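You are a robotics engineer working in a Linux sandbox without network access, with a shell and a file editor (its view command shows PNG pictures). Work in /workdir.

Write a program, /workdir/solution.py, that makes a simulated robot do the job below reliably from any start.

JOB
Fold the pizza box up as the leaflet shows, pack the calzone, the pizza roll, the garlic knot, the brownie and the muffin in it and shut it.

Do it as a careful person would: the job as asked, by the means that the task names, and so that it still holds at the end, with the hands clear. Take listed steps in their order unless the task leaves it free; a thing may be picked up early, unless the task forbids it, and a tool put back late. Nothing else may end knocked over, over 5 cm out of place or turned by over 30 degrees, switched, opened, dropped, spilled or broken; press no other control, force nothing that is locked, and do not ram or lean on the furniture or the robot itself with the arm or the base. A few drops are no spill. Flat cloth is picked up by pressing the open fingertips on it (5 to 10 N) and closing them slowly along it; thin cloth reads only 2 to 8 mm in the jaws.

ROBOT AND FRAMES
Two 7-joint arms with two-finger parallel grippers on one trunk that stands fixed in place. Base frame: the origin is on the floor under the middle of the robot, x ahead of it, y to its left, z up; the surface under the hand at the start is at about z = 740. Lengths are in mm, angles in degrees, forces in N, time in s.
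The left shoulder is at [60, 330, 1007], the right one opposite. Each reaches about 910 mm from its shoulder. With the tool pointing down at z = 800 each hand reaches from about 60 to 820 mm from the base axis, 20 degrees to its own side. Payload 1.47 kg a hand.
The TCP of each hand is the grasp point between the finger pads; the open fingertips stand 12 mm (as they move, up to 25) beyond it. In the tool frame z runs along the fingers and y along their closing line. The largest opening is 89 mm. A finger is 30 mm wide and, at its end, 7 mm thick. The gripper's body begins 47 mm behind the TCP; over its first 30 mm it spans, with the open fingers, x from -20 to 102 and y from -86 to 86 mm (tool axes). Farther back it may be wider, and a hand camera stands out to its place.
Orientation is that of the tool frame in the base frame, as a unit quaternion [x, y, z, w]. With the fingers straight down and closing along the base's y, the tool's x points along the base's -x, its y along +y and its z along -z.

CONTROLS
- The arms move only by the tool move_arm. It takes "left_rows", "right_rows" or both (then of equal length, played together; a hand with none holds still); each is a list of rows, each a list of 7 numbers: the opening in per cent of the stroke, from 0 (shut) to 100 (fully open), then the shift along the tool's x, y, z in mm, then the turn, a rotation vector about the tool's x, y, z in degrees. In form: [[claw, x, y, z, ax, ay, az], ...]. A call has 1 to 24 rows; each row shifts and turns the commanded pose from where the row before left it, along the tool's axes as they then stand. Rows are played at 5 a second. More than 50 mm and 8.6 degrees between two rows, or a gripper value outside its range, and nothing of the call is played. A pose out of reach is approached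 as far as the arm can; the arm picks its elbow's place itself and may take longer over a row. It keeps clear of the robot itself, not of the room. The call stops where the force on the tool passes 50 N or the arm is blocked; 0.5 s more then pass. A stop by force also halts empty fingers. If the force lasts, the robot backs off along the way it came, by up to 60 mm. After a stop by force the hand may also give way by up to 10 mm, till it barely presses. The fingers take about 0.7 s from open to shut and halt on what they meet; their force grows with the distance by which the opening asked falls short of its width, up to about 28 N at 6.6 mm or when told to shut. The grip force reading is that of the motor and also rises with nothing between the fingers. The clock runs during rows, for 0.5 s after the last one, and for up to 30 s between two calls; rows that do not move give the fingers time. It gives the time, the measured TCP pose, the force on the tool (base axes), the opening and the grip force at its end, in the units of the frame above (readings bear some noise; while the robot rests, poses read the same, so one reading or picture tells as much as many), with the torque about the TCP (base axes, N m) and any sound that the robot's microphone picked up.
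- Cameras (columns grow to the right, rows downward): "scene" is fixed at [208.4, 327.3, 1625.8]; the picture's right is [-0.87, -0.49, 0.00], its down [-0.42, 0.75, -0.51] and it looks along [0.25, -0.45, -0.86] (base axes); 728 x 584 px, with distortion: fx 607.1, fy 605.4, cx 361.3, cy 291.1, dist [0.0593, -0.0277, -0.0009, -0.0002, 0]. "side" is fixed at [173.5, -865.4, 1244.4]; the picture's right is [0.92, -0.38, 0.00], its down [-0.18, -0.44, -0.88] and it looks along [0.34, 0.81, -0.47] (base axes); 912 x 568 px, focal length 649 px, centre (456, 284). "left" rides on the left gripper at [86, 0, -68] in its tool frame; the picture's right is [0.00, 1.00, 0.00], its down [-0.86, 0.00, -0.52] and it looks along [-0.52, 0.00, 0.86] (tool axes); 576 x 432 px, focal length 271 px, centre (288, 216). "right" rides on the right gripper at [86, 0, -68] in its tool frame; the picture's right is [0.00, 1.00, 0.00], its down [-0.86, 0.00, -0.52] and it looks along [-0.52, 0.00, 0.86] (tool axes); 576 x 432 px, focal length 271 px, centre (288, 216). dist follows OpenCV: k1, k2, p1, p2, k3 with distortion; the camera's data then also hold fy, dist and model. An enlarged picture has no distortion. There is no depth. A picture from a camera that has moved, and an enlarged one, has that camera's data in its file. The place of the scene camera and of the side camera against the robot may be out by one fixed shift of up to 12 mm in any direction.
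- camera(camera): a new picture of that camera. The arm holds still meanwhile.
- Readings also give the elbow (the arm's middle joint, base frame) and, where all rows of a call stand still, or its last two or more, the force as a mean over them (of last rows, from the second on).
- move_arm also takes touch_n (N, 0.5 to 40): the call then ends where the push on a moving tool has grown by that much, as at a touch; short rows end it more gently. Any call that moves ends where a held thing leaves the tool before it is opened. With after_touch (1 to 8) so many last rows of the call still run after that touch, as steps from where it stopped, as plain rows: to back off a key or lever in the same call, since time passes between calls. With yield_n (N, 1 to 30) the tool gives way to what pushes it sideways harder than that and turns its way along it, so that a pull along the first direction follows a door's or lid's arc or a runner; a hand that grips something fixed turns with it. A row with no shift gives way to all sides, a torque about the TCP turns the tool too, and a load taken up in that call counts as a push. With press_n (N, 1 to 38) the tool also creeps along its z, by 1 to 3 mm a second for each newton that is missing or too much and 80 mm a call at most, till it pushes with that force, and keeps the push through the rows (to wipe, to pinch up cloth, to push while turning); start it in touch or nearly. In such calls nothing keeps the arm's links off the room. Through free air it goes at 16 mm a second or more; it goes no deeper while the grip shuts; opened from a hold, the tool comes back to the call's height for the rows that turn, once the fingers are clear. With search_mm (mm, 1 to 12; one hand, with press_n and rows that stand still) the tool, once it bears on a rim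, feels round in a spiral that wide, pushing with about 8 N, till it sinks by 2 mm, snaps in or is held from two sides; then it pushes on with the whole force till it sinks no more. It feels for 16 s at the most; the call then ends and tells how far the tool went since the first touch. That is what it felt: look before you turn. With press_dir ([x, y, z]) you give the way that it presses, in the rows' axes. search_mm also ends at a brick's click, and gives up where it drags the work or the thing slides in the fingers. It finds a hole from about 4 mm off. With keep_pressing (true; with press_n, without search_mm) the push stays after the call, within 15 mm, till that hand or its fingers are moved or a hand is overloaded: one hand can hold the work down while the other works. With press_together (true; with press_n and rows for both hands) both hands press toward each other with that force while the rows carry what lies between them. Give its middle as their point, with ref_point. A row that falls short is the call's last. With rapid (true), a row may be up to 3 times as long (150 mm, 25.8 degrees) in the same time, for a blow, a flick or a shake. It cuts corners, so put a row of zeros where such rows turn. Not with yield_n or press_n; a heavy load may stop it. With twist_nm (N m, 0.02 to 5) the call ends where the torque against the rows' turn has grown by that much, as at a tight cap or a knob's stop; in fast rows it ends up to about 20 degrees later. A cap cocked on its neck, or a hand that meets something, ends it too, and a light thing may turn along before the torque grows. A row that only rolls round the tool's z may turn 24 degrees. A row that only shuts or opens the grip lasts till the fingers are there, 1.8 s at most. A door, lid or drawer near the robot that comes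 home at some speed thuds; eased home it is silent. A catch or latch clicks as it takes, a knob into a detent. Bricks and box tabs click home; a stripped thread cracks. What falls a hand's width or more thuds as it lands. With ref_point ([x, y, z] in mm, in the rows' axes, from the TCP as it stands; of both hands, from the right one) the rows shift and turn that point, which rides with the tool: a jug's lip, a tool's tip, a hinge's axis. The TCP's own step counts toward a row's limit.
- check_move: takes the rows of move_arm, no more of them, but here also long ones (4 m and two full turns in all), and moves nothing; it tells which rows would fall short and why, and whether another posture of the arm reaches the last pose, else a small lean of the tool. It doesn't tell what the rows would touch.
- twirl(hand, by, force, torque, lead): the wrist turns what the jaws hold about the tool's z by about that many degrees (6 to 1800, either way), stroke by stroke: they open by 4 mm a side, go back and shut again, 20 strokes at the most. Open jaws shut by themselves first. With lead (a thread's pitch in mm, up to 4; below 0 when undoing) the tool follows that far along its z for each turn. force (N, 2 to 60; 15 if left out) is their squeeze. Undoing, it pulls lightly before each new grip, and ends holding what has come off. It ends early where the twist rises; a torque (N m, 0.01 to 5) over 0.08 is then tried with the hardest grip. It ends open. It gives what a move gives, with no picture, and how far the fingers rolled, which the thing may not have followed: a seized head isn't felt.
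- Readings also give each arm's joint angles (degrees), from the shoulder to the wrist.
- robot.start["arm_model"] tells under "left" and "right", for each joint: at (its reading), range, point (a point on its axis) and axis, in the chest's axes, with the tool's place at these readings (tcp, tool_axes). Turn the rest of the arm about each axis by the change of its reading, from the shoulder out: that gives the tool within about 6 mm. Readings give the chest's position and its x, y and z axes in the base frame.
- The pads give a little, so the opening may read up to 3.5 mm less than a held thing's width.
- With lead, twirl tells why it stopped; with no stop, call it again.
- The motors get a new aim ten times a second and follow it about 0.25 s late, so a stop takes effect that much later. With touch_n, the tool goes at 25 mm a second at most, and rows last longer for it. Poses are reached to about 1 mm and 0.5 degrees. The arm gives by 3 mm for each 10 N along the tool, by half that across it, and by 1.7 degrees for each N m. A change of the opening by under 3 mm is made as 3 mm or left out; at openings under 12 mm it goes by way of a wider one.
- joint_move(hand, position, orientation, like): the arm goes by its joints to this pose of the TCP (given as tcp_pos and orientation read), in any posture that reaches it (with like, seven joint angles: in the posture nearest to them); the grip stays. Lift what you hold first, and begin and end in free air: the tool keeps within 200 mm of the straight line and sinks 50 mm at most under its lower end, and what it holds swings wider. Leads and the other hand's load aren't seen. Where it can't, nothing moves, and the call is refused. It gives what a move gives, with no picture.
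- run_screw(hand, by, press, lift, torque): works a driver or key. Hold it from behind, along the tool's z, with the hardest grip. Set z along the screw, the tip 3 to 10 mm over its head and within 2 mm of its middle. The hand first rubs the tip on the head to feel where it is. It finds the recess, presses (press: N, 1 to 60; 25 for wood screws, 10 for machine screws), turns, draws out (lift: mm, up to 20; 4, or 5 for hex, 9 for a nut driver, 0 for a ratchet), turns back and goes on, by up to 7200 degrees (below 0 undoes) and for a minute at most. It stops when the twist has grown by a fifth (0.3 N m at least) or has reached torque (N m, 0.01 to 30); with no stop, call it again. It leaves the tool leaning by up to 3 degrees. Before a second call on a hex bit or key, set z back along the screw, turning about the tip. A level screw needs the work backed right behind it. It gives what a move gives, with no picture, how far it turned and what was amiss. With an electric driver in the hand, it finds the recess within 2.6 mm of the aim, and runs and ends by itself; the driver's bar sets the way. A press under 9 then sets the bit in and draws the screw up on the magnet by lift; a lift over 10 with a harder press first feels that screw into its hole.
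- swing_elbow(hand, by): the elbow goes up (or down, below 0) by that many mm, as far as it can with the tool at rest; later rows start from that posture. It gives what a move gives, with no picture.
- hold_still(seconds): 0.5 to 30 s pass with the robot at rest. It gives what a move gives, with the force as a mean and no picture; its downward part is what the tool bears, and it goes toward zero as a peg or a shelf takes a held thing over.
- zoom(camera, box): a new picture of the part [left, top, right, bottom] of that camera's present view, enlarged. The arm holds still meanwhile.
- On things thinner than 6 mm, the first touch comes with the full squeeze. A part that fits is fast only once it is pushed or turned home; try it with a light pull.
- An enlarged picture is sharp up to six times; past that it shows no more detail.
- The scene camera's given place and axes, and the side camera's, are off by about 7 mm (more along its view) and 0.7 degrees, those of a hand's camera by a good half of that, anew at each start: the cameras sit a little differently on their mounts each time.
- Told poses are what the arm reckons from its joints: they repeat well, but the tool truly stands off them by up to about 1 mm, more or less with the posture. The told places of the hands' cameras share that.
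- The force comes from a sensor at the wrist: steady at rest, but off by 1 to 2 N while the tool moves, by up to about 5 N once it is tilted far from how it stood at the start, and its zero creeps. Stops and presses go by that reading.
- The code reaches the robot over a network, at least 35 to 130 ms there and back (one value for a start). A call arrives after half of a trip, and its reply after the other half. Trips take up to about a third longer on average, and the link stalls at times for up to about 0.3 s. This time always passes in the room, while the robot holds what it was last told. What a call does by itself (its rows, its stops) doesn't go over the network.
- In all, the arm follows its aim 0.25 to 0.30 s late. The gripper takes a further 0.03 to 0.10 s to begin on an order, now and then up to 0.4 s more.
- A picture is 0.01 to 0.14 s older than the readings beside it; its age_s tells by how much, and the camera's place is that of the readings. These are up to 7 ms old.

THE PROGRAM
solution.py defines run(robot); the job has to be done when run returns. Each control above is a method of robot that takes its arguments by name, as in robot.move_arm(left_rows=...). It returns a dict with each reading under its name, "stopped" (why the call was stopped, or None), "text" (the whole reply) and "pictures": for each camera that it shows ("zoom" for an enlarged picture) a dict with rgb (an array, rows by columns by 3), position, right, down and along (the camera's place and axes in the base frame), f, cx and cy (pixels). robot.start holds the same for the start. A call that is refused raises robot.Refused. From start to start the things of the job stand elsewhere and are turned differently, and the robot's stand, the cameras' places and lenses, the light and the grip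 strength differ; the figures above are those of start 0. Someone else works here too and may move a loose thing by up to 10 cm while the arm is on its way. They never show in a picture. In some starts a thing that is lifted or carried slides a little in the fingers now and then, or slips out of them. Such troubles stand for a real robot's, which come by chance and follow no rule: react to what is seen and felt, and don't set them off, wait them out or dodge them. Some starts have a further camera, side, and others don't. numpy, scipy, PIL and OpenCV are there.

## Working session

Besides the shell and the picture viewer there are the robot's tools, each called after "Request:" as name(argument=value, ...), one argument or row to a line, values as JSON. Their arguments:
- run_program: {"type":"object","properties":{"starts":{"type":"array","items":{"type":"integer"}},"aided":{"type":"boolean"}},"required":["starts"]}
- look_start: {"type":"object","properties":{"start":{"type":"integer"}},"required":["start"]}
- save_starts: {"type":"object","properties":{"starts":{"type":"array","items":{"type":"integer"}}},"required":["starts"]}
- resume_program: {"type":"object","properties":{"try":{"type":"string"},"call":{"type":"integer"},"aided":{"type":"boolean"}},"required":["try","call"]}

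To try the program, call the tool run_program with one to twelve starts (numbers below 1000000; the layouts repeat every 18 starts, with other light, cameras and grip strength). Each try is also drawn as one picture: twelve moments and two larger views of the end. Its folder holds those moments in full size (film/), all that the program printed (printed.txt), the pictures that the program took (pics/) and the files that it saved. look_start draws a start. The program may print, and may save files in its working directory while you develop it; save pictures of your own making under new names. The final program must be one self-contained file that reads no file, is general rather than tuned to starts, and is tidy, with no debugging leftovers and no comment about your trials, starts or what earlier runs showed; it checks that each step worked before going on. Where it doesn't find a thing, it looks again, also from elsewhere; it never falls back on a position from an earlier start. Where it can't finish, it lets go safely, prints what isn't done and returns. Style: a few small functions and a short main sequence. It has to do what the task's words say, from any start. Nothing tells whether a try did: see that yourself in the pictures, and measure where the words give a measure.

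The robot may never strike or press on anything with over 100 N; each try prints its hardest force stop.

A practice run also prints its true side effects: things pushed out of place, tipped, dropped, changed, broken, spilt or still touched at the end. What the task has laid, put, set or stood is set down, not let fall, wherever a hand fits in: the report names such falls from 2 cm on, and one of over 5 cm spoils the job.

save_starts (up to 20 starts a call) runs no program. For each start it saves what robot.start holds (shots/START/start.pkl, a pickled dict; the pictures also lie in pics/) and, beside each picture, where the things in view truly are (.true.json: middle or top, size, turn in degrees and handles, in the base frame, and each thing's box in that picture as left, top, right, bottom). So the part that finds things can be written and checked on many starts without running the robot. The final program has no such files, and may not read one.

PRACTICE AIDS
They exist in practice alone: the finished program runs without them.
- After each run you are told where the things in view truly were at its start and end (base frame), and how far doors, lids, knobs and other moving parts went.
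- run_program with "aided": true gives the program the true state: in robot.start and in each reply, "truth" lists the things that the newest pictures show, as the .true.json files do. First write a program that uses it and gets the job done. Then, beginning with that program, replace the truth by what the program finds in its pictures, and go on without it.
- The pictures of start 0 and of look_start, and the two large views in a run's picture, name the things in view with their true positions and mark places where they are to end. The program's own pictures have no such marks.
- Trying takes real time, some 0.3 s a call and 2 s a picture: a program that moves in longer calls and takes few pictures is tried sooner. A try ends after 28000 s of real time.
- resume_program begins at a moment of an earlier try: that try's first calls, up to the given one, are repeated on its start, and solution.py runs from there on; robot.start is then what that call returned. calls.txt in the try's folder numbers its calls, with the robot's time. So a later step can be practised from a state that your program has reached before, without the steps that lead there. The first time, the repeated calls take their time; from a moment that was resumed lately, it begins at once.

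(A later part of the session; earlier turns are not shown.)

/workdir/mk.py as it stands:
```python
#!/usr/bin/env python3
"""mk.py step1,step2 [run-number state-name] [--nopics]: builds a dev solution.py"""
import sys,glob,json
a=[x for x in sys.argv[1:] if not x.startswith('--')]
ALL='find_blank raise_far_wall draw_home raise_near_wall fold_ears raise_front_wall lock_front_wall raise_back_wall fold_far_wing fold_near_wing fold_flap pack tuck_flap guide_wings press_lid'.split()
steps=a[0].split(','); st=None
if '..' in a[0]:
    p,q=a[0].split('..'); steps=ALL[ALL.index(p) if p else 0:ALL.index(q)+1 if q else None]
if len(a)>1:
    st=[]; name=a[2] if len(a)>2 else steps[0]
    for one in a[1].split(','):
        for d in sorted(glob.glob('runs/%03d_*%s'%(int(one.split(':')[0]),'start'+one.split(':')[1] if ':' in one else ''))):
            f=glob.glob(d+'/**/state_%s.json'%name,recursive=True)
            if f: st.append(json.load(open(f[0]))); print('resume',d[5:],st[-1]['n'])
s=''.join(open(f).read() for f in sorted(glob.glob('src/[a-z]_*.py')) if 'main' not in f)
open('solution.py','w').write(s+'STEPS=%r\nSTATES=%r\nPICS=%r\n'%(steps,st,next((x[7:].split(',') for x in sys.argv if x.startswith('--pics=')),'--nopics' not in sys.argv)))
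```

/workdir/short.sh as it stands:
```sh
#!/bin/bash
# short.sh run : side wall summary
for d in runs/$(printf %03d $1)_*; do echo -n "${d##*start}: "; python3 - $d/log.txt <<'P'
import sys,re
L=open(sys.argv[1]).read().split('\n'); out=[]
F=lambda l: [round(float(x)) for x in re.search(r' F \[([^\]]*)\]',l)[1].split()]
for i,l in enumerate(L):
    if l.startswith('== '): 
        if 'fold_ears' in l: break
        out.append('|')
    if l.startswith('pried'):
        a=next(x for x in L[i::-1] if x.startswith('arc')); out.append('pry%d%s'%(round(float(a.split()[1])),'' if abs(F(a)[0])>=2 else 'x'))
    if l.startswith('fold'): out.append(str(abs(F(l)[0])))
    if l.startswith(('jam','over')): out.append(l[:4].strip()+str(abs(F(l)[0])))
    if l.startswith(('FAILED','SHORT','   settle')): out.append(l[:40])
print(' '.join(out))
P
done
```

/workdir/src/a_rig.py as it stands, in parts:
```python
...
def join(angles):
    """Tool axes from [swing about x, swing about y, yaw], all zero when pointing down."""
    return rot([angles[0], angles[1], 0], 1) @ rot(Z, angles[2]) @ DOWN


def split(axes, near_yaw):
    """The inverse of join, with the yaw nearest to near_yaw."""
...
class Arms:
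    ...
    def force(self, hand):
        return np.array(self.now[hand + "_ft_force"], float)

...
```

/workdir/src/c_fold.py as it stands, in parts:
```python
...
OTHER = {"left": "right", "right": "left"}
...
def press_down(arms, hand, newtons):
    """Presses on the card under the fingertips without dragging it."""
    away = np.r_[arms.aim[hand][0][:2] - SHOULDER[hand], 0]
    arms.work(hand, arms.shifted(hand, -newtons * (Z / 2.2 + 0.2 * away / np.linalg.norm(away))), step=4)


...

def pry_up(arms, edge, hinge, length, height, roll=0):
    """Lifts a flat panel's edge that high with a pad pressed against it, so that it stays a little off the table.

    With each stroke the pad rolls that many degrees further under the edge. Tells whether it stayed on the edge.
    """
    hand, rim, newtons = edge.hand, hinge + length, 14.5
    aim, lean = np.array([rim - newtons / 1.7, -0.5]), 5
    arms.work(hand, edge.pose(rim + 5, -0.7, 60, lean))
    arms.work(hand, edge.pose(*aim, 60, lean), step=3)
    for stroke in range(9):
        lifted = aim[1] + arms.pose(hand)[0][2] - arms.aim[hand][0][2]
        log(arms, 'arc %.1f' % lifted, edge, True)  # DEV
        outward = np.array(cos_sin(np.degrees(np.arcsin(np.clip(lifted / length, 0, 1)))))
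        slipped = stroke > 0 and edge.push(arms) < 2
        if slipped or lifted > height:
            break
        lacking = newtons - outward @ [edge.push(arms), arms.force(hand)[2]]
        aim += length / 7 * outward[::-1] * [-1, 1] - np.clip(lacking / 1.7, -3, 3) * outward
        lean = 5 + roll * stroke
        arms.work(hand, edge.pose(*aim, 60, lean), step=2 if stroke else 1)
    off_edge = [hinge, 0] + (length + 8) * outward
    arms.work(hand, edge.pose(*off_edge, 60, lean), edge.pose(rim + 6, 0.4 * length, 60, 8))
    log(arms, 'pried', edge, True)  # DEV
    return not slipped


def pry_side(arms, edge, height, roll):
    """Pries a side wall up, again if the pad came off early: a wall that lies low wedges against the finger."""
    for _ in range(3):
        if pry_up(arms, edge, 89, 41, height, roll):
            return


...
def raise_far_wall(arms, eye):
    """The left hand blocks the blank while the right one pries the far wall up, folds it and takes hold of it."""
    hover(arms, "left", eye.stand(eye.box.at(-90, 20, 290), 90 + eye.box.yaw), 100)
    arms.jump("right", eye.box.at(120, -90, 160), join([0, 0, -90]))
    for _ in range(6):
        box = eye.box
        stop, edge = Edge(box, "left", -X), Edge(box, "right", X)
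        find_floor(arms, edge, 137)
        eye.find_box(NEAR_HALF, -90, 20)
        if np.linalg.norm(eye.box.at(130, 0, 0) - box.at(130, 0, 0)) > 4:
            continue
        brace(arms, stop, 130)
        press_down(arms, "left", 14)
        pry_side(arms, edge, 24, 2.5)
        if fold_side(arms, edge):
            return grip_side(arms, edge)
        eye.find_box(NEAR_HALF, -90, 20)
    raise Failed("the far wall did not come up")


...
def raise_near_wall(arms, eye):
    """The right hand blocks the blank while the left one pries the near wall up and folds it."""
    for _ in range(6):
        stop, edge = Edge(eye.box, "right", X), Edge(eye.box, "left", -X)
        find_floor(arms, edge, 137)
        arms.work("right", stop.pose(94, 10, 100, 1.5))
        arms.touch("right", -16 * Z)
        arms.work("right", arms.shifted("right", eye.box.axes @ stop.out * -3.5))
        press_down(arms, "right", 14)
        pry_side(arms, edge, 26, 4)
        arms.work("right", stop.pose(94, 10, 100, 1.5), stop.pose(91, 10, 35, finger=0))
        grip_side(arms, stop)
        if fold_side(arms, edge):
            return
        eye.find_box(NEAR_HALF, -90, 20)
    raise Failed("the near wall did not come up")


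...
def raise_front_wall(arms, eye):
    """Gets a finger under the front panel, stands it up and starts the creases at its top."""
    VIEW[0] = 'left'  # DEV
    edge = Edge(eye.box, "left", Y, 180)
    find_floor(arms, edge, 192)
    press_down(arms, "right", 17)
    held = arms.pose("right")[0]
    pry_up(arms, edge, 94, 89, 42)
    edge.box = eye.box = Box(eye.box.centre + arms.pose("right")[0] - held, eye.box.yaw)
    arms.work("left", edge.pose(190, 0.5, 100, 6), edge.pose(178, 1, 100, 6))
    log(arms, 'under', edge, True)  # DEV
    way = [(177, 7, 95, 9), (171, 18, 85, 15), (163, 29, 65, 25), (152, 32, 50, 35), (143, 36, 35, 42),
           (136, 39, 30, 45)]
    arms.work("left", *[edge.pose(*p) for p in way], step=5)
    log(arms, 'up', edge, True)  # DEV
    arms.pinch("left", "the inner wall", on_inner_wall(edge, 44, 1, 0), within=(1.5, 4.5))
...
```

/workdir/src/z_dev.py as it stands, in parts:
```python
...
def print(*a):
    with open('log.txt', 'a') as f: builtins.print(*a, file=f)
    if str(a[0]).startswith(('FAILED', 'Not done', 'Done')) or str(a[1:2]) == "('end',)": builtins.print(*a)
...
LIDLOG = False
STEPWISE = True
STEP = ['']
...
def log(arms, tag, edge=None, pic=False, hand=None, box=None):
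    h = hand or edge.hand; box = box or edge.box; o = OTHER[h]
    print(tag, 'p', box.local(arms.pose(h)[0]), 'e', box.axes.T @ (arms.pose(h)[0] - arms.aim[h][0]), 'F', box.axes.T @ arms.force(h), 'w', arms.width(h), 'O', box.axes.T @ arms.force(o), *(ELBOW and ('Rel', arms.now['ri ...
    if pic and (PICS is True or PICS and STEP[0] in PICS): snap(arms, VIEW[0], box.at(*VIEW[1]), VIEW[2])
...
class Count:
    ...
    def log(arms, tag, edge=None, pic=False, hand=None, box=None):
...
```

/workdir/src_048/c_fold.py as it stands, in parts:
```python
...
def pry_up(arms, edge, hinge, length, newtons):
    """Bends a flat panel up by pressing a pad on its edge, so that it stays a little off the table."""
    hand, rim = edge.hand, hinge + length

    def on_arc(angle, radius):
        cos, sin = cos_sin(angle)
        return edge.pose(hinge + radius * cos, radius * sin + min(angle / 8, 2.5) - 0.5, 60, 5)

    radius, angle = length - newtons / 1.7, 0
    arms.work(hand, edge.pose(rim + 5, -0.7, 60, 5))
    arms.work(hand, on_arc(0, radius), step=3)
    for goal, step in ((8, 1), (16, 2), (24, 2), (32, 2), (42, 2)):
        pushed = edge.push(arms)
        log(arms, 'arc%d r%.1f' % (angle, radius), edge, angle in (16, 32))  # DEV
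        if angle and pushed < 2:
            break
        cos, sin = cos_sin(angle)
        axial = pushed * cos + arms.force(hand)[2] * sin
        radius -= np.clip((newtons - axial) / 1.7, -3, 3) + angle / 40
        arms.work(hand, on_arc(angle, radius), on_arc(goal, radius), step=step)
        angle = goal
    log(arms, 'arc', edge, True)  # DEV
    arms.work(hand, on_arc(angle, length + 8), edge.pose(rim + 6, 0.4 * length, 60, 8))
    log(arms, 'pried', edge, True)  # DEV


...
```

Request:
run_program(
  starts=[220,205,218,213],
  aided=false,
)

```text
start 220: the program ran to its end; ended at 137 s after 90 calls; force stops 0; side effects: pizza box left side is still touched; picture: runs/114_start220/film.png
truly, at the start (base frame, mm): pizza box middle [351.0, -175.0, 741.0], turned -179.0 degrees; calzone middle [315.0, 192.0, 764.0], turned -89.0 degrees; pizza box inside top [351.0, -176.0, 743.0], turned -179.0 degrees; pizza roll middle [417.0, 196.0, 763.0], turned -89.0 degrees; garlic knot middle [519.0, 197.0, 763.0], turned -89.0 degrees; brownie middle [367.0, 123.0, 763.0], turned -89.0 degrees; muffin middle [469.0, 124.0, 766.0], turned -89.0 degrees; pizza box left front ear middle [459.0, -55.0, 741.0], turned to -0.0 degrees (shut 90.0, open 0.0); pizza box left side middle [462.0, -172.0, 741.0], turned to 0.0 degrees (shut 90.0, open 0.0); pizza box front wall middle [349.0, -59.0, 741.0], turned to -0.0 degrees (shut 90.0, open 0.0); pizza box wall top middle [348.0, -34.0, 741.0], turned to 0.0 degrees (shut 90.0, open 0.0); pizza box inner wall middle [348.0, -10.0, 741.0], turned to 0.0 degrees (shut 90.0, open 0.0); pizza box left back ear middle [464.0, -287.0, 741.0], turned to 0.0 degrees (shut 90.0, open 0.0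); pizza box back wall middle [354.0, -290.0, 741.0], turned to -0.0 degrees (shut 90.0, open 0.0); pizza box right front ear middle [238.0, -59.0, 741.0], turned to -0.0 degrees (shut 90.0, open 0.0); pizza box right side middle [240.0, -177.0, 741.0], turned to 0.0 degrees (shut 90.0, open 0.0)
truly, at the end (base frame, mm): pizza box middle [430.0, -156.0, 742.0], turned 175.0 degrees; calzone middle [315.0, 192.0, 764.0], turned -89.0 degrees; pizza box inside top [430.0, -158.0, 743.0], turned 175.0 degrees; garlic knot middle [519.0, 197.0, 763.0], turned -89.0 degrees; muffin middle [469.0, 124.0, 766.0], turned -89.0 degrees; pizza box left side middle [519.0, -164.0, 763.0], turned to 90.0 degrees (shut 90.0, open 0.0); pizza box right side middle [338.0, -148.0, 763.0], turned to 80.1 degrees (shut 90.0, open 0.0); pizza box left back ear middle [509.0, -278.0, 763.0], turned to -0.9 degrees (shut 90.0, open 0.0); pizza box right back ear middle [327.0, -262.0, 763.0], turned to -1.0 degrees (shut 90.0, open 0.0); pizza box left front ear middle [530.0, -46.0, 763.0], turned to -0.8 degrees (shut 90.0, open 0.0); pizza box right front ear middle [348.0, -30.0, 763.0], turned to -1.0 degrees (shut 90.0, open 0.0); pizza box back wall middle [420.0, -271.0, 742.0], turned to -0.3 degrees (shut 90.0, open 0.0); pizza box front wall middle [441.0, -40.0, 742.0], turned to 0.1 degrees (shut 90.0, open 0.0); pizza box wall top middle [443.0, -16.0, 742.0], turned to -0.0 degrees (shut 90.0, open 0.0); pizza box inner wall middle [445.0, 9.0, 742.0], turned to -0.0 degrees (shut 90.0, open 0.0); pizza box leaflet middle [750.0, -191.0, 873.0], turned -88.0 degrees
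truly, parts that move: pizza box left front ear turns from 90 (shut) to 0 (open) degrees: -0 at the start, -4.8 to -0 on the way, -0.8 at the end; pizza box left side turns from 90 (shut) to 0 (open) degrees: 0 at the start, 0 to 136.7 on the way, 90 at the end; pizza box front wall turns from 90 (shut) to 0 (open) degrees: -0 at the start, -0 to 0.1 on the way, 0.1 at the end; pizza box wall top turns from 90 (shut) to 0 (open) degrees: 0 at the start, 0 to 0 on the way, -0 at the end; pizza box inner wall turns from 90 (shut) to 0 (open) degrees: 0 at the start, 0 to 0 on the way, -0 at the end; pizza box left back ear turns from 90 (shut) to 0 (open) degrees: 0 at the start, -4.8 to 0 on the way, -0.9 at the end; pizza box back wall turns from 90 (shut) to 0 (open) degrees: -0 at the start, -0.3 to 0.2 on the way, -0.3 at the end; pizza box right front ear turns from 90 (shut) to 0 (open) degrees: -0 at the start, -3.6 to -0 on the way, -1 at the end
== end call 90 t 137.2

start 205: the program ran to its end; ended at 142 s after 87 calls; force stops 0; side effects: pizza box left side is still touched; picture: runs/114_start205/film.png
truly, at the start (base frame, mm): pizza box middle [450.0, -160.0, 741.0], turned 170.0 degrees; calzone middle [325.0, 204.0, 764.0], turned -87.0 degrees; pizza box inside top [450.0, -161.0, 743.0], turned 170.0 degrees; pizza roll middle [427.0, 213.0, 763.0], turned -87.0 degrees; garlic knot middle [529.0, 218.0, 763.0], turned -87.0 degrees; brownie middle [379.0, 138.0, 763.0], turned -87.0 degrees; muffin middle [481.0, 144.0, 766.0], turned -87.0 degrees; bread board middle [429.0, 177.0, 746.0], turned -87.0 degrees; pizza box right front ear middle [361.0, -25.0, 741.0], turned to -0.0 degrees (shut 90.0, open 0.0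); pizza box right side middle [341.0, -141.0, 741.0], turned to 0.0 degrees (shut 90.0, open 0.0); pizza box front wall middle [470.0, -46.0, 741.0], turned to -0.0 degrees (shut 90.0, open 0.0); pizza box wall top middle [474.0, -21.0, 741.0], turned to 0.0 degrees (shut 90.0, open 0.0); pizza box inner wall middle [478.0, 3.0, 741.0], turned to 0.0 degrees (shut 90.0, open 0.0); pizza box right back ear middle [322.0, -254.0, 741.0], turned to 0.0 degrees (shut 90.0, open 0.0); pizza box left front ear middle [579.0, -62.0, 741.0], turned to -0.0 degrees (shut 90.0, open 0.0); pizza box back wall middle [430.0, -274.0, 741.0], turned to -0.0 degrees (shut 90.0, open 0.0)
truly, at the end (base frame, mm): pizza box middle [427.0, -158.0, 742.0], turned 174.0 degrees; calzone middle [325.0, 204.0, 764.0], turned -87.0 degrees; pizza box inside top [427.0, -160.0, 743.0], turned 174.0 degrees; pizza roll middle [427.0, 213.0, 763.0], turned -87.0 degrees; garlic knot middle [529.0, 218.0, 763.0], turned -87.0 degrees; brownie middle [379.0, 138.0, 763.0], turned -87.0 degrees; muffin middle [481.0, 144.0, 766.0], turned -87.0 degrees; pizza box left side middle [515.0, -166.0, 763.0], turned to 90.0 degrees (shut 90.0, open 0.0); pizza box right side middle [335.0, -149.0, 763.0], turned to 80.4 degrees (shut 90.0, open 0.0); pizza box left back ear middle [505.0, -281.0, 763.0], turned to -0.8 degrees (shut 90.0, open 0.0); pizza box left front ear middle [527.0, -49.0, 763.0], turned to -0.8 degrees (shut 90.0, open 0.0); pizza box right back ear middle [323.0, -264.0, 763.0], turned to -0.9 degrees (shut 90.0, open 0.0); pizza box right front ear middle [345.0, -32.0, 763.0], turned to -0.9 degrees (shut 90.0, open 0.0); pizza box back wall middle [416.0, -273.0, 742.0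], turned to -0.0 degrees (shut 90.0, open 0.0); pizza box front wall middle [438.0, -43.0, 742.0], turned to 0.1 degrees (shut 90.0, open 0.0); pizza box wall top middle [440.0, -18.0, 742.0], turned to -0.0 degrees (shut 90.0, open 0.0)
truly, parts that move: pizza box right front ear turns from 90 (shut) to 0 (open) degrees: -0 at the start, -4.4 to 0.1 on the way, -0.9 at the end; pizza box right side turns from 90 (shut) to 0 (open) degrees: 0 at the start, 0 to 137.5 on the way, 80.4 at the end; pizza box front wall turns from 90 (shut) to 0 (open) degrees: -0 at the start, -0 to 0.1 on the way, 0.1 at the end; pizza box wall top turns from 90 (shut) to 0 (open) degrees: 0 at the start, 0 to 0 on the way, -0 at the end; pizza box inner wall turns from 90 (shut) to 0 (open) degrees: 0 at the start, 0 to 0 on the way, -0 at the end; pizza box right back ear turns from 90 (shut) to 0 (open) degrees: 0 at the start, -4.5 to 0.1 on the way, -0.9 at the end; pizza box left front ear turns from 90 (shut) to 0 (open) degrees: -0 at the start, -5.1 to -0 on the way, -0.8 at the end; pizza box back wall turns from 90 (shut) to 0 (open) degrees: -0 at the start, -0.1 to 0.3 on the way, -0 at the end
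== end call 87 t 141.5

start 218: the program ran to its end; ended at 195 s after 129 calls; force stops 0; side effects: pizza box left side is still touched; picture: runs/114_start218/film.png
truly, at the start (base frame, mm): pizza box middle [448.0, -166.0, 741.0], turned 153.0 degrees; calzone middle [325.0, 188.0, 764.0], turned -87.0 degrees; pizza box inside top [448.0, -167.0, 743.0], turned 153.0 degrees; pizza roll middle [426.0, 196.0, 763.0], turned -87.0 degrees; garlic knot middle [528.0, 200.0, 763.0], turned -87.0 degrees; brownie middle [379.0, 121.0, 763.0], turned -87.0 degrees; muffin middle [481.0, 126.0, 766.0], turned -87.0 degrees; pizza box front wall middle [500.0, -62.0, 741.0], turned to -0.0 degrees (shut 90.0, open 0.0); pizza box wall top middle [512.0, -40.0, 741.0], turned to 0.0 degrees (shut 90.0, open 0.0); pizza box right front ear middle [403.0, -11.0, 741.0], turned to -0.0 degrees (shut 90.0, open 0.0); pizza box inner wall middle [523.0, -18.0, 741.0], turned to 0.0 degrees (shut 90.0, open 0.0); pizza box right side middle [350.0, -116.0, 741.0], turned to 0.0 degrees (shut 90.0, open 0.0); bread board middle [428.0, 160.0, 746.0], turned -87.0 degrees; pizza box left front ear middle [600.0, -110.0, 741.0], turned to -0.0 degrees (shut 90.0, open 0.0); pizza box left side middle [547.0, -215.0, 741.0], turned to 0.0 degrees (shut 90.0, open 0.0); dishtowel middle [677.0, 156.0, 768.0], its own corners [[634.0, 176.0, 741.0], [664.0, 237.0, 766.0], [632.0, 220.0, 768.0], [717.0, 38.0, 754.0]], 16% lying open
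truly, at the end (base frame, mm): pizza box middle [426.0, -156.0, 742.0], turned 175.0 degrees; calzone middle [325.0, 188.0, 764.0], turned -87.0 degrees; pizza box inside top [426.0, -158.0, 743.0], turned 175.0 degrees; pizza roll middle [426.0, 196.0, 763.0], turned -87.0 degrees; garlic knot middle [528.0, 200.0, 763.0], turned -87.0 degrees; brownie middle [379.0, 121.0, 763.0], turned -87.0 degrees; muffin middle [481.0, 126.0, 766.0], turned -87.0 degrees; pizza box left side middle [515.0, -165.0, 763.0], turned to 90.0 degrees (shut 90.0, open 0.0); pizza box right side middle [334.0, -148.0, 763.0], turned to 80.4 degrees (shut 90.0, open 0.0); pizza box left back ear middle [505.0, -279.0, 763.0], turned to -0.9 degrees (shut 90.0, open 0.0); pizza box right back ear middle [323.0, -263.0, 763.0], turned to -1.0 degrees (shut 90.0, open 0.0); pizza box left front ear middle [526.0, -47.0, 763.0], turned to -0.9 degrees (shut 90.0, open 0.0); pizza box right front ear middle [344.0, -31.0, 763.0], turned to -1.0 degrees (shut 90.0, open 0.0); pizza box back wall middle [416.0, -272.0, 742.0], turned to -0.0 degrees (shut 90.0, open 0.0); pizza box front wall middle [437.0, -41.0, 742.0], turned to 0.0 degrees (shut 90.0, open 0.0); pizza box wall top middle [439.0, -16.0, 742.0], turned to -0.0 degrees (shut 90.0, open 0.0)
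truly, parts that move: pizza box front wall turns from 90 (shut) to 0 (open) degrees: -0 at the start, -0 to 0.1 on the way, 0 at the end; pizza box wall top turns from 90 (shut) to 0 (open) degrees: 0 at the start, 0 to 0 on the way, -0 at the end; pizza box right front ear turns from 90 (shut) to 0 (open) degrees: -0 at the start, -4.6 to 0.1 on the way, -1 at the end; pizza box inner wall turns from 90 (shut) to 0 (open) degrees: 0 at the start, 0 to 0 on the way, -0 at the end; pizza box right side turns from 90 (shut) to 0 (open) degrees: 0 at the start, 0 to 137.7 on the way, 80.4 at the end; pizza box left front ear turns from 90 (shut) to 0 (open) degrees: -0 at the start, -4.4 to -0 on the way, -0.9 at the end; pizza box left side turns from 90 (shut) to 0 (open) degrees: 0 at the start, 0 to 136.5 on the way, 90 at the end; pizza box lid flap turns from 90 (shut) to 0 (open) degrees: 0 at the start, 0 to 0 on the way, 0 at the end
== end call 129 t 194.7

start 213: the program ran to its end; ended at 124 s after 80 calls; force stops 0; side effects: pizza box left side is still touched; picture: runs/114_start213/film.png
truly, at the start (base frame, mm): pizza box middle [364.0, -138.0, 741.0], turned 165.0 degrees; calzone middle [302.0, 192.0, 764.0], turned -85.0 degrees; pizza box inside top [363.0, -140.0, 743.0], turned 165.0 degrees; pizza roll middle [404.0, 203.0, 763.0], turned -85.0 degrees; garlic knot middle [505.0, 212.0, 763.0], turned -85.0 degrees; brownie middle [359.0, 127.0, 763.0], turned -85.0 degrees; muffin middle [460.0, 136.0, 766.0], turned -85.0 degrees; bread board middle [406.0, 168.0, 746.0], turned -85.0 degrees; pizza box front wall middle [393.0, -26.0, 741.0], turned to -0.0 degrees (shut 90.0, open 0.0); pizza box inner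 wall middle [406.0, 22.0, 741.0], turned to 0.0 degrees (shut 90.0, open 0.0); pizza box wall top middle [400.0, -2.0, 741.0], turned to -0.0 degrees (shut 90.0, open 0.0); dishtowel middle [677.0, 156.0, 768.0], its own corners [[634.0, 176.0, 741.0], [664.0, 237.0, 766.0], [632.0, 220.0, 768.0], [717.0, 38.0, 754.0]], 16% lying open; pizza box left side middle [471.0, -166.0, 741.0], turned to 0.0 degrees (shut 90.0, open 0.0); pizza box right side middle [257.0, -110.0, 741.0], turned to 0.0 degrees (shut 90.0, open 0.0); pizza box left front ear middle [501.0, -52.0, 741.0], turned to -0.0 degrees (shut 90.0, open 0.0); pizza box right front ear middle [287.0, 4.0, 741.0], turned to 0.0 degrees (shut 90.0, open 0.0)
truly, at the end (base frame, mm): pizza box middle [429.0, -156.0, 742.0], turned 175.0 degrees; calzone middle [302.0, 192.0, 764.0], turned -85.0 degrees; pizza box inside top [429.0, -158.0, 743.0], turned 175.0 degrees; garlic knot middle [505.0, 212.0, 763.0], turned -85.0 degrees; muffin middle [460.0, 136.0, 766.0], turned -85.0 degrees; pizza box left side middle [518.0, -164.0, 763.0], turned to 89.6 degrees (shut 90.0, open 0.0); pizza box right side middle [337.0, -148.0, 763.0], turned to 80.1 degrees (shut 90.0, open 0.0); pizza box left back ear middle [508.0, -279.0, 763.0], turned to -0.8 degrees (shut 90.0, open 0.0); pizza box right back ear middle [326.0, -263.0, 762.0], turned to -1.1 degrees (shut 90.0, open 0.0); pizza box left front ear middle [529.0, -47.0, 763.0], turned to -0.8 degrees (shut 90.0, open 0.0); pizza box right front ear middle [347.0, -31.0, 763.0], turned to -1.1 degrees (shut 90.0, open 0.0); pizza box back wall middle [419.0, -272.0, 742.0], turned to -0.0 degrees (shut 90.0, open 0.0); pizza box front wall middle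 [440.0, -41.0, 742.0], turned to 0.0 degrees (shut 90.0, open 0.0); pizza box wall top middle [442.0, -16.0, 742.0], turned to -0.0 degrees (shut 90.0, open 0.0); pizza box inner wall middle [444.0, 8.0, 742.0], turned to -0.0 degrees (shut 90.0, open 0.0); pizza box leaflet middle [718.0, -228.0, 873.0], turned -87.0 degrees
truly, parts that move: pizza box front wall turns from 90 (shut) to 0 (open) degrees: -0 at the start, -0 to 0.1 on the way, 0 at the end; pizza box inner wall turns from 90 (shut) to 0 (open) degrees: 0 at the start, 0 to 0 on the way, -0 at the end; pizza box wall top turns from 90 (shut) to 0 (open) degrees: -0 at the start, -0 to -0 on the way, -0 at the end; pizza box left side turns from 90 (shut) to 0 (open) degrees: 0 at the start, 0 to 137.5 on the way, 89.6 at the end; pizza box right side turns from 90 (shut) to 0 (open) degrees: 0 at the start, 0 to 137.1 on the way, 80.1 at the end; pizza box left front ear turns from 90 (shut) to 0 (open) degrees: -0 at the start, -6.5 to -0 on the way, -0.8 at the end; pizza box right front ear turns from 90 (shut) to 0 (open) degrees: 0 at the start, -3.7 to 0.1 on the way, -1.1 at the end; pizza box lid flap turns from 90 (shut) to 0 (open) degrees: 0 at the start, 0 to 0 on the way, 0 at the end
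== end call 80 t 123.8
```

```bash
cd /workdir; ./short.sh 114; sed -n '/== raise_far_wall/,$p' runs/114_start218/log.txt | grep -v "^ *bw" | python3 -c "
import sys,re
t=sys.stdin.read()
t=re.sub(r' +',' ',t).replace('[ ','[').replace(' ]',']')
print('\n'.join(l[:110] for l in t.split('\n') if not l.startswith(('pried','fold'))))"
```

```text
205: | | pry20x pry25 0 3 3 5 5 7 over9 | | pry23 pry28 0 3 4 4 6 5 over9 |
213: | | pry20x pry25 0 2 3 4 4 7 over10 | | pry31 1 3 6 7 7 5 over8 |
218: | | pry28 0 6 8 8 6 6 over9 | | pry21x pry21x pry16x 1 1 0 1 0 0 over0 pry21x pry26x pry28 1 3 3 4 5 5 over9 |
220: | | pry21x pry25 0 4 4 5 4 6 over9 | | pry26x pry28 1 3 4 6 7 6 over9 |
== raise_far_wall call 10 t 23.3
 find [446.9 -166.8 -26.7] share 0.55 None
arc 0.8 p [103.6 -1.7 25.6] e [6.7 -1.7 1.3] F [11.2 0.2 -0.4] w 55.5 O [-5.1 0.3 12.]
arc 6.1 p [101.7 -2. 30.9] e [6.9 -2. 0.8] F [12.8 0.2 -1.5] w 55.5 O [-7.1 0.9 12.8]
arc 11.9 p [101.5 -2.2 37.8] e [7.7 -2.2 1.] F [13.6 0. -1.5] w 56.1 O [-8.4 0.6 13.5]
arc 17.2 p [100.8 -2.1 44.1] e [8.6 -2.1 1.] F [14.6 -0. -1.6] w 56.1 O [-10. 1.1 14.3]
arc 22.8 p [97.4 -1.7 50.6] e [7.6 -1.7 1.8] F [12. -1.4 1.1] w 55.5 O [-8.9 0.8 13.5]
arc 27.8 p [94. -1.6 56.5] e [8.2 -1.6 3.2] F [13.5 -2.4 3.7] w 56.1 O [-8.8 0.8 13.4]
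over p [53.9 0.3 49.2] e [5.9 0.3 2.8] F [8.9 -0.3 2.8] w 32.7 O [-5.5 -0.1 11.7]
 after None 
== draw_home call 40 t 68.2
 find [428.8 -156.9 -5.2] share 0.54 None
 after None 
== raise_near_wall call 45 t 74.0
arc -0.3 p [-105.7 -1.4 24.8] e [-8.9 -1.4 0.2] F [-13.6 2.4 4.6] w 54.0 O [8.2 -0.5 7.6]
arc 1.1 p [-104.6 -0.1 26.2] e [-8.2 -0.1 -4.3] F [-11.1 0.1 -2.5] w 53.1 O [8.9 -0.1 7.8]
arc 7.5 p [-103. -0.3 34.3] e [-7.2 -0.3 -3.6] F [-9.5 0.4 -1.9] w 55.2 O [7.4 -0.6 8.1]
arc 12.4 p [-102.4 -0.4 40.7] e [-8.8 -0.4 -4.] F [-11.5 0.4 -2.4] w 55.5 O [9.4 -0.2 7.7]
STOPPED stopped in row 4 (right hand): the held thing left the tool; the commanded pose is now the measured on
arc 21.2 p [-91.5 0.3 50.9] e [-0.1 0.3 0.] F [0.5 -0.5 0.2] w 53.7 O [1.1 -0.2 2.5]
arc 0.0 p [-103.3 -1. 25.1] e [-6.4 -1. 0.5] F [-9. 0.5 3.5] w 53.7 O [7. -0.7 1.5]
arc 1.3 p [-101.3 -0.5 26.4] e [-7.4 -0.5 -4.1] F [-9.5 0.1 -1.8] w 52.8 O [9.7 -0.4 1.4]
arc 7.1 p [-100. 0. 33.9] e [-7.5 0. -4.] F [-8.8 -0. -1.8] w 55.2 O [9. -0.2 1.9]
arc 11.6 p [-99. -0.6 39.9] e [-8.7 -0.6 -4.7] F [-11.1 0.3 -2.8] w 55.5 O [11.4 -0.6 2.1]
arc 21.3 p [-87.8 -0.5 51.] e [0.2 -0.5 0.1] F [0.5 -0.3 0.1] w 53.7 O [1. -0. 3.2]
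arc 0.0 p [-103.1 -1.2 25.1] e [-6.2 -1.2 0.5] F [-9.1 1.3 3.6] w 53.7 O [7.1 -0.9 2.1]
arc 1.5 p [-101.4 -0.5 26.6] e [-7.5 -0.5 -3.9] F [-9.2 -0.4 -1.9] w 52.8 O [9.9 -0.1 1.9]
arc 7.4 p [-100.1 -0.1 34.2] e [-7.7 -0.1 -3.7] F [-8.8 -0.1 -2.2] w 55.2 O [9. -0.1 2.]
arc 16.5 p [-89.8 -0. 44.8] e [0.4 -0. 0.2] F [0.5 -0.4 0.6] w 53.7 O [0.3 -0.3 3.8]
over p [-47.7 -0. 46.5] e [0.2 -0. -0.2] F [0.2 -0.7 0.5] w 30.9 O [-0.1 -0.2 0.1]
 find [426.7 -157.5 -5.1] share 0.55 None
arc -0.2 p [-105.7 -1.5 24.8] e [-8.8 -1.5 0.3] F [-12.2 1.4 3.5] w 54.0 O [7.8 1.3 7.2]
arc 1.1 p [-104.8 -0.8 26.1] e [-9.3 -0.8 -4.3] F [-11.2 -0.9 -1.7] w 53.7 O [9.1 1.3 7.8]
arc 7.8 p [-102.9 -1. 34.5] e [-7.8 -1. -3.3] F [-9.6 0. -1.8] w 55.2 O [7.7 0.3 8.]
arc 12.0 p [-101.9 -1.4 40.2] e [-9. -1.4 -4.3] F [-12.5 -0.3 -2.] w 55.5 O [10.5 0.6 7.6]
STOPPED stopped in row 4 (right hand): the held thing left the tool; the commanded pose is now the measured on
arc 21.4 p [-90.1 0.1 51.] e [1.3 0.1 0.] F [0.1 -0.5 0.5] w 53.7 O [1.2 -0.3 2.4]
arc 0.1 p [-102.8 -1.3 25.1] e [-6. -1.3 0.6] F [-9.9 1.1 4.] w 53.7 O [7.7 -0.7 1.4]
arc 1.5 p [-101.3 -0.8 26.5] e [-7.1 -0.8 -3.9] F [-9.7 -0.1 -1.4] w 52.8 O [10.2 -0.2 1.1]
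arc 7.1 p [-99.7 -0.4 33.8] e [-6.8 -0.4 -4.] F [-9.9 -0.1 -1.4] w 55.2 O [9.8 -0.1 1.6]
arc 12.2 p [-98.5 -1.1 40.4] e [-7.7 -1.1 -4.1] F [-10.9 0.2 -2.1] w 55.5 O [11.8 -0.5 1.6]
arc 17.8 p [-97.1 -1.5 47.4] e [-8.7 -1.5 -3.3] F [-13.1 0.7 1.2] w 56.1 O [12.7 -1.2 1.1]
arc 26.5 p [-84.7 0.6 57.3] e [2. 0.6 0.6] F [0.2 -0.1 0.4] w 53.7 O [1.4 0.7 2.5]
arc 0.2 p [-102.4 -1.2 25.2] e [-5.6 -1.2 0.7] F [-10. 1.2 3.6] w 53.7 O [8.4 -0.8 1.8]
arc 1.4 p [-101.3 -0.4 26.4] e [-7.1 -0.4 -3.9] F [-9.8 0. -1.8] w 52.8 O [10.4 -0.3 1.7]
arc 8.2 p [-99.2 -0.5 34.9] e [-6.2 -0.5 -2.9] F [-8.6 -0.2 -1.1] w 55.2 O [9.2 -0.3 1.6]
arc 13.1 p [-97.7 -0.9 41.3] e [-7. -0.9 -3.1] F [-10.5 0.4 -1.7] w 55.2 O [10.5 -0.5 1.5]
arc 18.8 p [-95.3 -1.2 48.4] e [-7.3 -1.2 -2.] F [-11.8 0.7 0.7] w 55.5 O [11.6 -0.8 1.3]
arc 24.5 p [-90.6 -1.8 55.3] e [-5.2 -1.8 -0.6] F [-7.6 -0.4 1.] w 54.9 O [9.2 -0.8 1.7]
arc 28.0 p [-85. -1.4 60.] e [-3.4 -1.4 0.1] F [-5.2 -0.8 -0.1] w 54.3 O [6.9 -0.3 1.7]
over p [-52.8 -2. 47.7] e [-4.8 -2. 1.1] F [-9. 0.3 4.4] w 33.3 O [8.4 -0.1 0.1]
 after None 
== end call 129 t 194.7
```

```bash
cd /workdir && python3 - <<'E'
def sub(f, a, b):
    s = open(f).read(); assert s.count(a) == 1, (f, a, s.count(a)); open(f, 'w').write(s.replace(a, b))
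f = 'src/c_fold.py'
sub(f, "def pry_up(arms, edge, hinge, length, height, roll=0):", "def pry_up(arms, edge, hinge, length, height, newtons, roll=0):")
sub(f, "hand, rim, newtons = edge.hand, hinge + length, 14.5", "hand, rim = edge.hand, hinge + length")
sub(f, '''    for _ in range(3):
        if pry_up(arms, edge, 89, 41, height, roll):''', '''    for _ in range(3):
        press_down(arms, OTHER[edge.hand], 15 - arms.force(OTHER[edge.hand])[2])
        if pry_up(arms, edge, 89, 41, height, 19, roll):''')
sub(f, '''        press_down(arms, "left", 14)
''', '')
sub(f, '''        press_down(arms, "right", 14)
''', '')
sub(f, "pry_up(arms, edge, 94, 89, 42)", "pry_up(arms, edge, 94, 89, 42, 14.5)")
E
sed -i 's/^STEPWISE = True/STEPWISE = False/' src/z_dev.py; ./mk.py raise_near_wall,show 114 --nopics
```

```text
resume 114_start205 52
resume 114_start213 52
resume 114_start218 45
resume 114_start220 53
```

```bash
cd /workdir && ./mk.py raise_near_wall 114 --nopics >/dev/null
```

```text
(no output)
```

Request:
resume_program(
  try="114_start218",
  call=45,
  aided=true,
)

```text
start 218: the program ran to its end; ended at 112 s after 22 calls; force stops 0; side effects: pizza box left side is still touched; picture: runs/115_start218/film.png
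truly, at the start (base frame, mm): pizza box middle [448.0, -166.0, 741.0], turned 153.0 degrees; calzone middle [325.0, 188.0, 764.0], turned -87.0 degrees; pizza box inside top [448.0, -167.0, 743.0], turned 153.0 degrees; pizza roll middle [426.0, 196.0, 763.0], turned -87.0 degrees; garlic knot middle [528.0, 200.0, 763.0], turned -87.0 degrees; brownie middle [379.0, 121.0, 763.0], turned -87.0 degrees; muffin middle [481.0, 126.0, 766.0], turned -87.0 degrees; pizza box front wall middle [500.0, -62.0, 741.0], turned to -0.0 degrees (shut 90.0, open 0.0); pizza box wall top middle [512.0, -40.0, 741.0], turned to 0.0 degrees (shut 90.0, open 0.0); pizza box right front ear middle [403.0, -11.0, 741.0], turned to -0.0 degrees (shut 90.0, open 0.0); pizza box inner wall middle [523.0, -18.0, 741.0], turned to 0.0 degrees (shut 90.0, open 0.0); pizza box right side middle [350.0, -116.0, 741.0], turned to 0.0 degrees (shut 90.0, open 0.0); bread board middle [428.0, 160.0, 746.0], turned -87.0 degrees; pizza box left front ear middle [600.0, -110.0, 741.0], turned to -0.0 degrees (shut 90.0, open 0.0); pizza box left side middle [547.0, -215.0, 741.0], turned to 0.0 degrees (shut 90.0, open 0.0); dishtowel middle [677.0, 156.0, 768.0], its own corners [[634.0, 176.0, 741.0], [664.0, 237.0, 766.0], [632.0, 220.0, 768.0], [717.0, 38.0, 754.0]], 16% lying open
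truly, at the end (base frame, mm): pizza box middle [428.0, -156.0, 742.0], turned 175.0 degrees; calzone middle [325.0, 188.0, 764.0], turned -87.0 degrees; pizza box inside top [428.0, -158.0, 743.0], turned 175.0 degrees; pizza roll middle [426.0, 196.0, 763.0], turned -87.0 degrees; garlic knot middle [528.0, 200.0, 763.0], turned -87.0 degrees; brownie middle [379.0, 121.0, 763.0], turned -87.0 degrees; muffin middle [481.0, 126.0, 766.0], turned -87.0 degrees; pizza box left side middle [517.0, -164.0, 763.0], turned to 89.6 degrees (shut 90.0, open 0.0); pizza box right side middle [336.0, -148.0, 763.0], turned to 80.4 degrees (shut 90.0, open 0.0); pizza box left back ear middle [507.0, -279.0, 763.0], turned to -1.0 degrees (shut 90.0, open 0.0); pizza box right back ear middle [325.0, -262.0, 763.0], turned to -0.8 degrees (shut 90.0, open 0.0); pizza box left front ear middle [528.0, -47.0, 763.0], turned to -0.9 degrees (shut 90.0, open 0.0); pizza box right front ear middle [347.0, -30.0, 763.0], turned to -0.9 degrees (shut 90.0, open 0.0); pizza box back wall middle [418.0, -271.0, 742.0], turned to -0.0 degrees (shut 90.0, open 0.0); pizza box front wall middle [439.0, -41.0, 742.0], turned to 0.1 degrees (shut 90.0, open 0.0); pizza box wall top middle [441.0, -16.0, 742.0], turned to -0.0 degrees (shut 90.0, open 0.0)
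truly, parts that move: pizza box front wall turns from 90 (shut) to 0 (open) degrees: -0 at the start, -0 to 0.1 on the way, 0.1 at the end; pizza box wall top turns from 90 (shut) to 0 (open) degrees: 0 at the start, 0 to 0 on the way, -0 at the end; pizza box right front ear turns from 90 (shut) to 0 (open) degrees: -0 at the start, -4.7 to -0 on the way, -0.9 at the end; pizza box inner wall turns from 90 (shut) to 0 (open) degrees: 0 at the start, 0 to 0 on the way, -0 at the end; pizza box right side turns from 90 (shut) to 0 (open) degrees: 0 at the start, 0 to 137.8 on the way, 80.4 at the end; pizza box left front ear turns from 90 (shut) to 0 (open) degrees: -0 at the start, -4.4 to -0 on the way, -0.9 at the end; pizza box left side turns from 90 (shut) to 0 (open) degrees: 0 at the start, 0 to 136.5 on the way, 89.6 at the end; pizza box lid flap turns from 90 (shut) to 0 (open) degrees: 0 at the start, 0 to 0 on the way, 0 at the end
== end call 67 t 112.2
```

```bash
cd /workdir && cat > ct.py <<'E'
import sys,re,glob,numpy as np
for d in sorted(glob.glob('runs/%03d_*'%int(sys.argv[1]))):
    print('##',d)
    for l in open(d+'/log.txt'):
        if 'fold_ears' in l: break
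        g=lambda k:np.array([float(x) for x in re.search(k+r' \[([^\]]*)\]',l)[1].split()])
        if l.startswith('arc'):
            z=float(l.split()[1]); a=np.arcsin(np.clip(z/41,0,1)); F=g(' F'); Fu=F[0]*np.sign(g(' p')[0]); O=g(' O')
            print('[z%.0f C%.0f T%.1f O%.0f,%.0f]'%(z,Fu*np.cos(a)+F[2]*np.sin(a),Fu*np.sin(a)-F[2]*np.cos(a),abs(O[0]),O[2]),end=' ')
        elif l.startswith('pried'): print()
        elif l.startswith(('over','jam','STOP','FAIL','    after','    find')): print(re.sub(' +',' ',l)[:100].rstrip())
E
python3 ct.py 115
```

```text
## runs/115_start218
[z-0 C16 T-5.0 O10,7] [z1 C15 T2.7 O11,8] [z8 C11 T4.0 O10,9] [z13 C13 T5.0 O12,8] [z19 C15 T5.7 O13,7] [z25 C16 T6.2 O14,7] [z32 C19 T6.9 O14,7] 
over p [-53.6 -2.3 47.4] e [-5.6 -2.3 0.9] F [-8.4 1. 4.5] w 32.4 O [ 8.1 -0.7 -0.1]
 after ([428.0, -156.0, 742.0], 175.0, 0) ls=90 rs=80
```

```bash
cd /workdir && ./mk.py ..lock_front_wall --nopics
```

```text
(no output)
```

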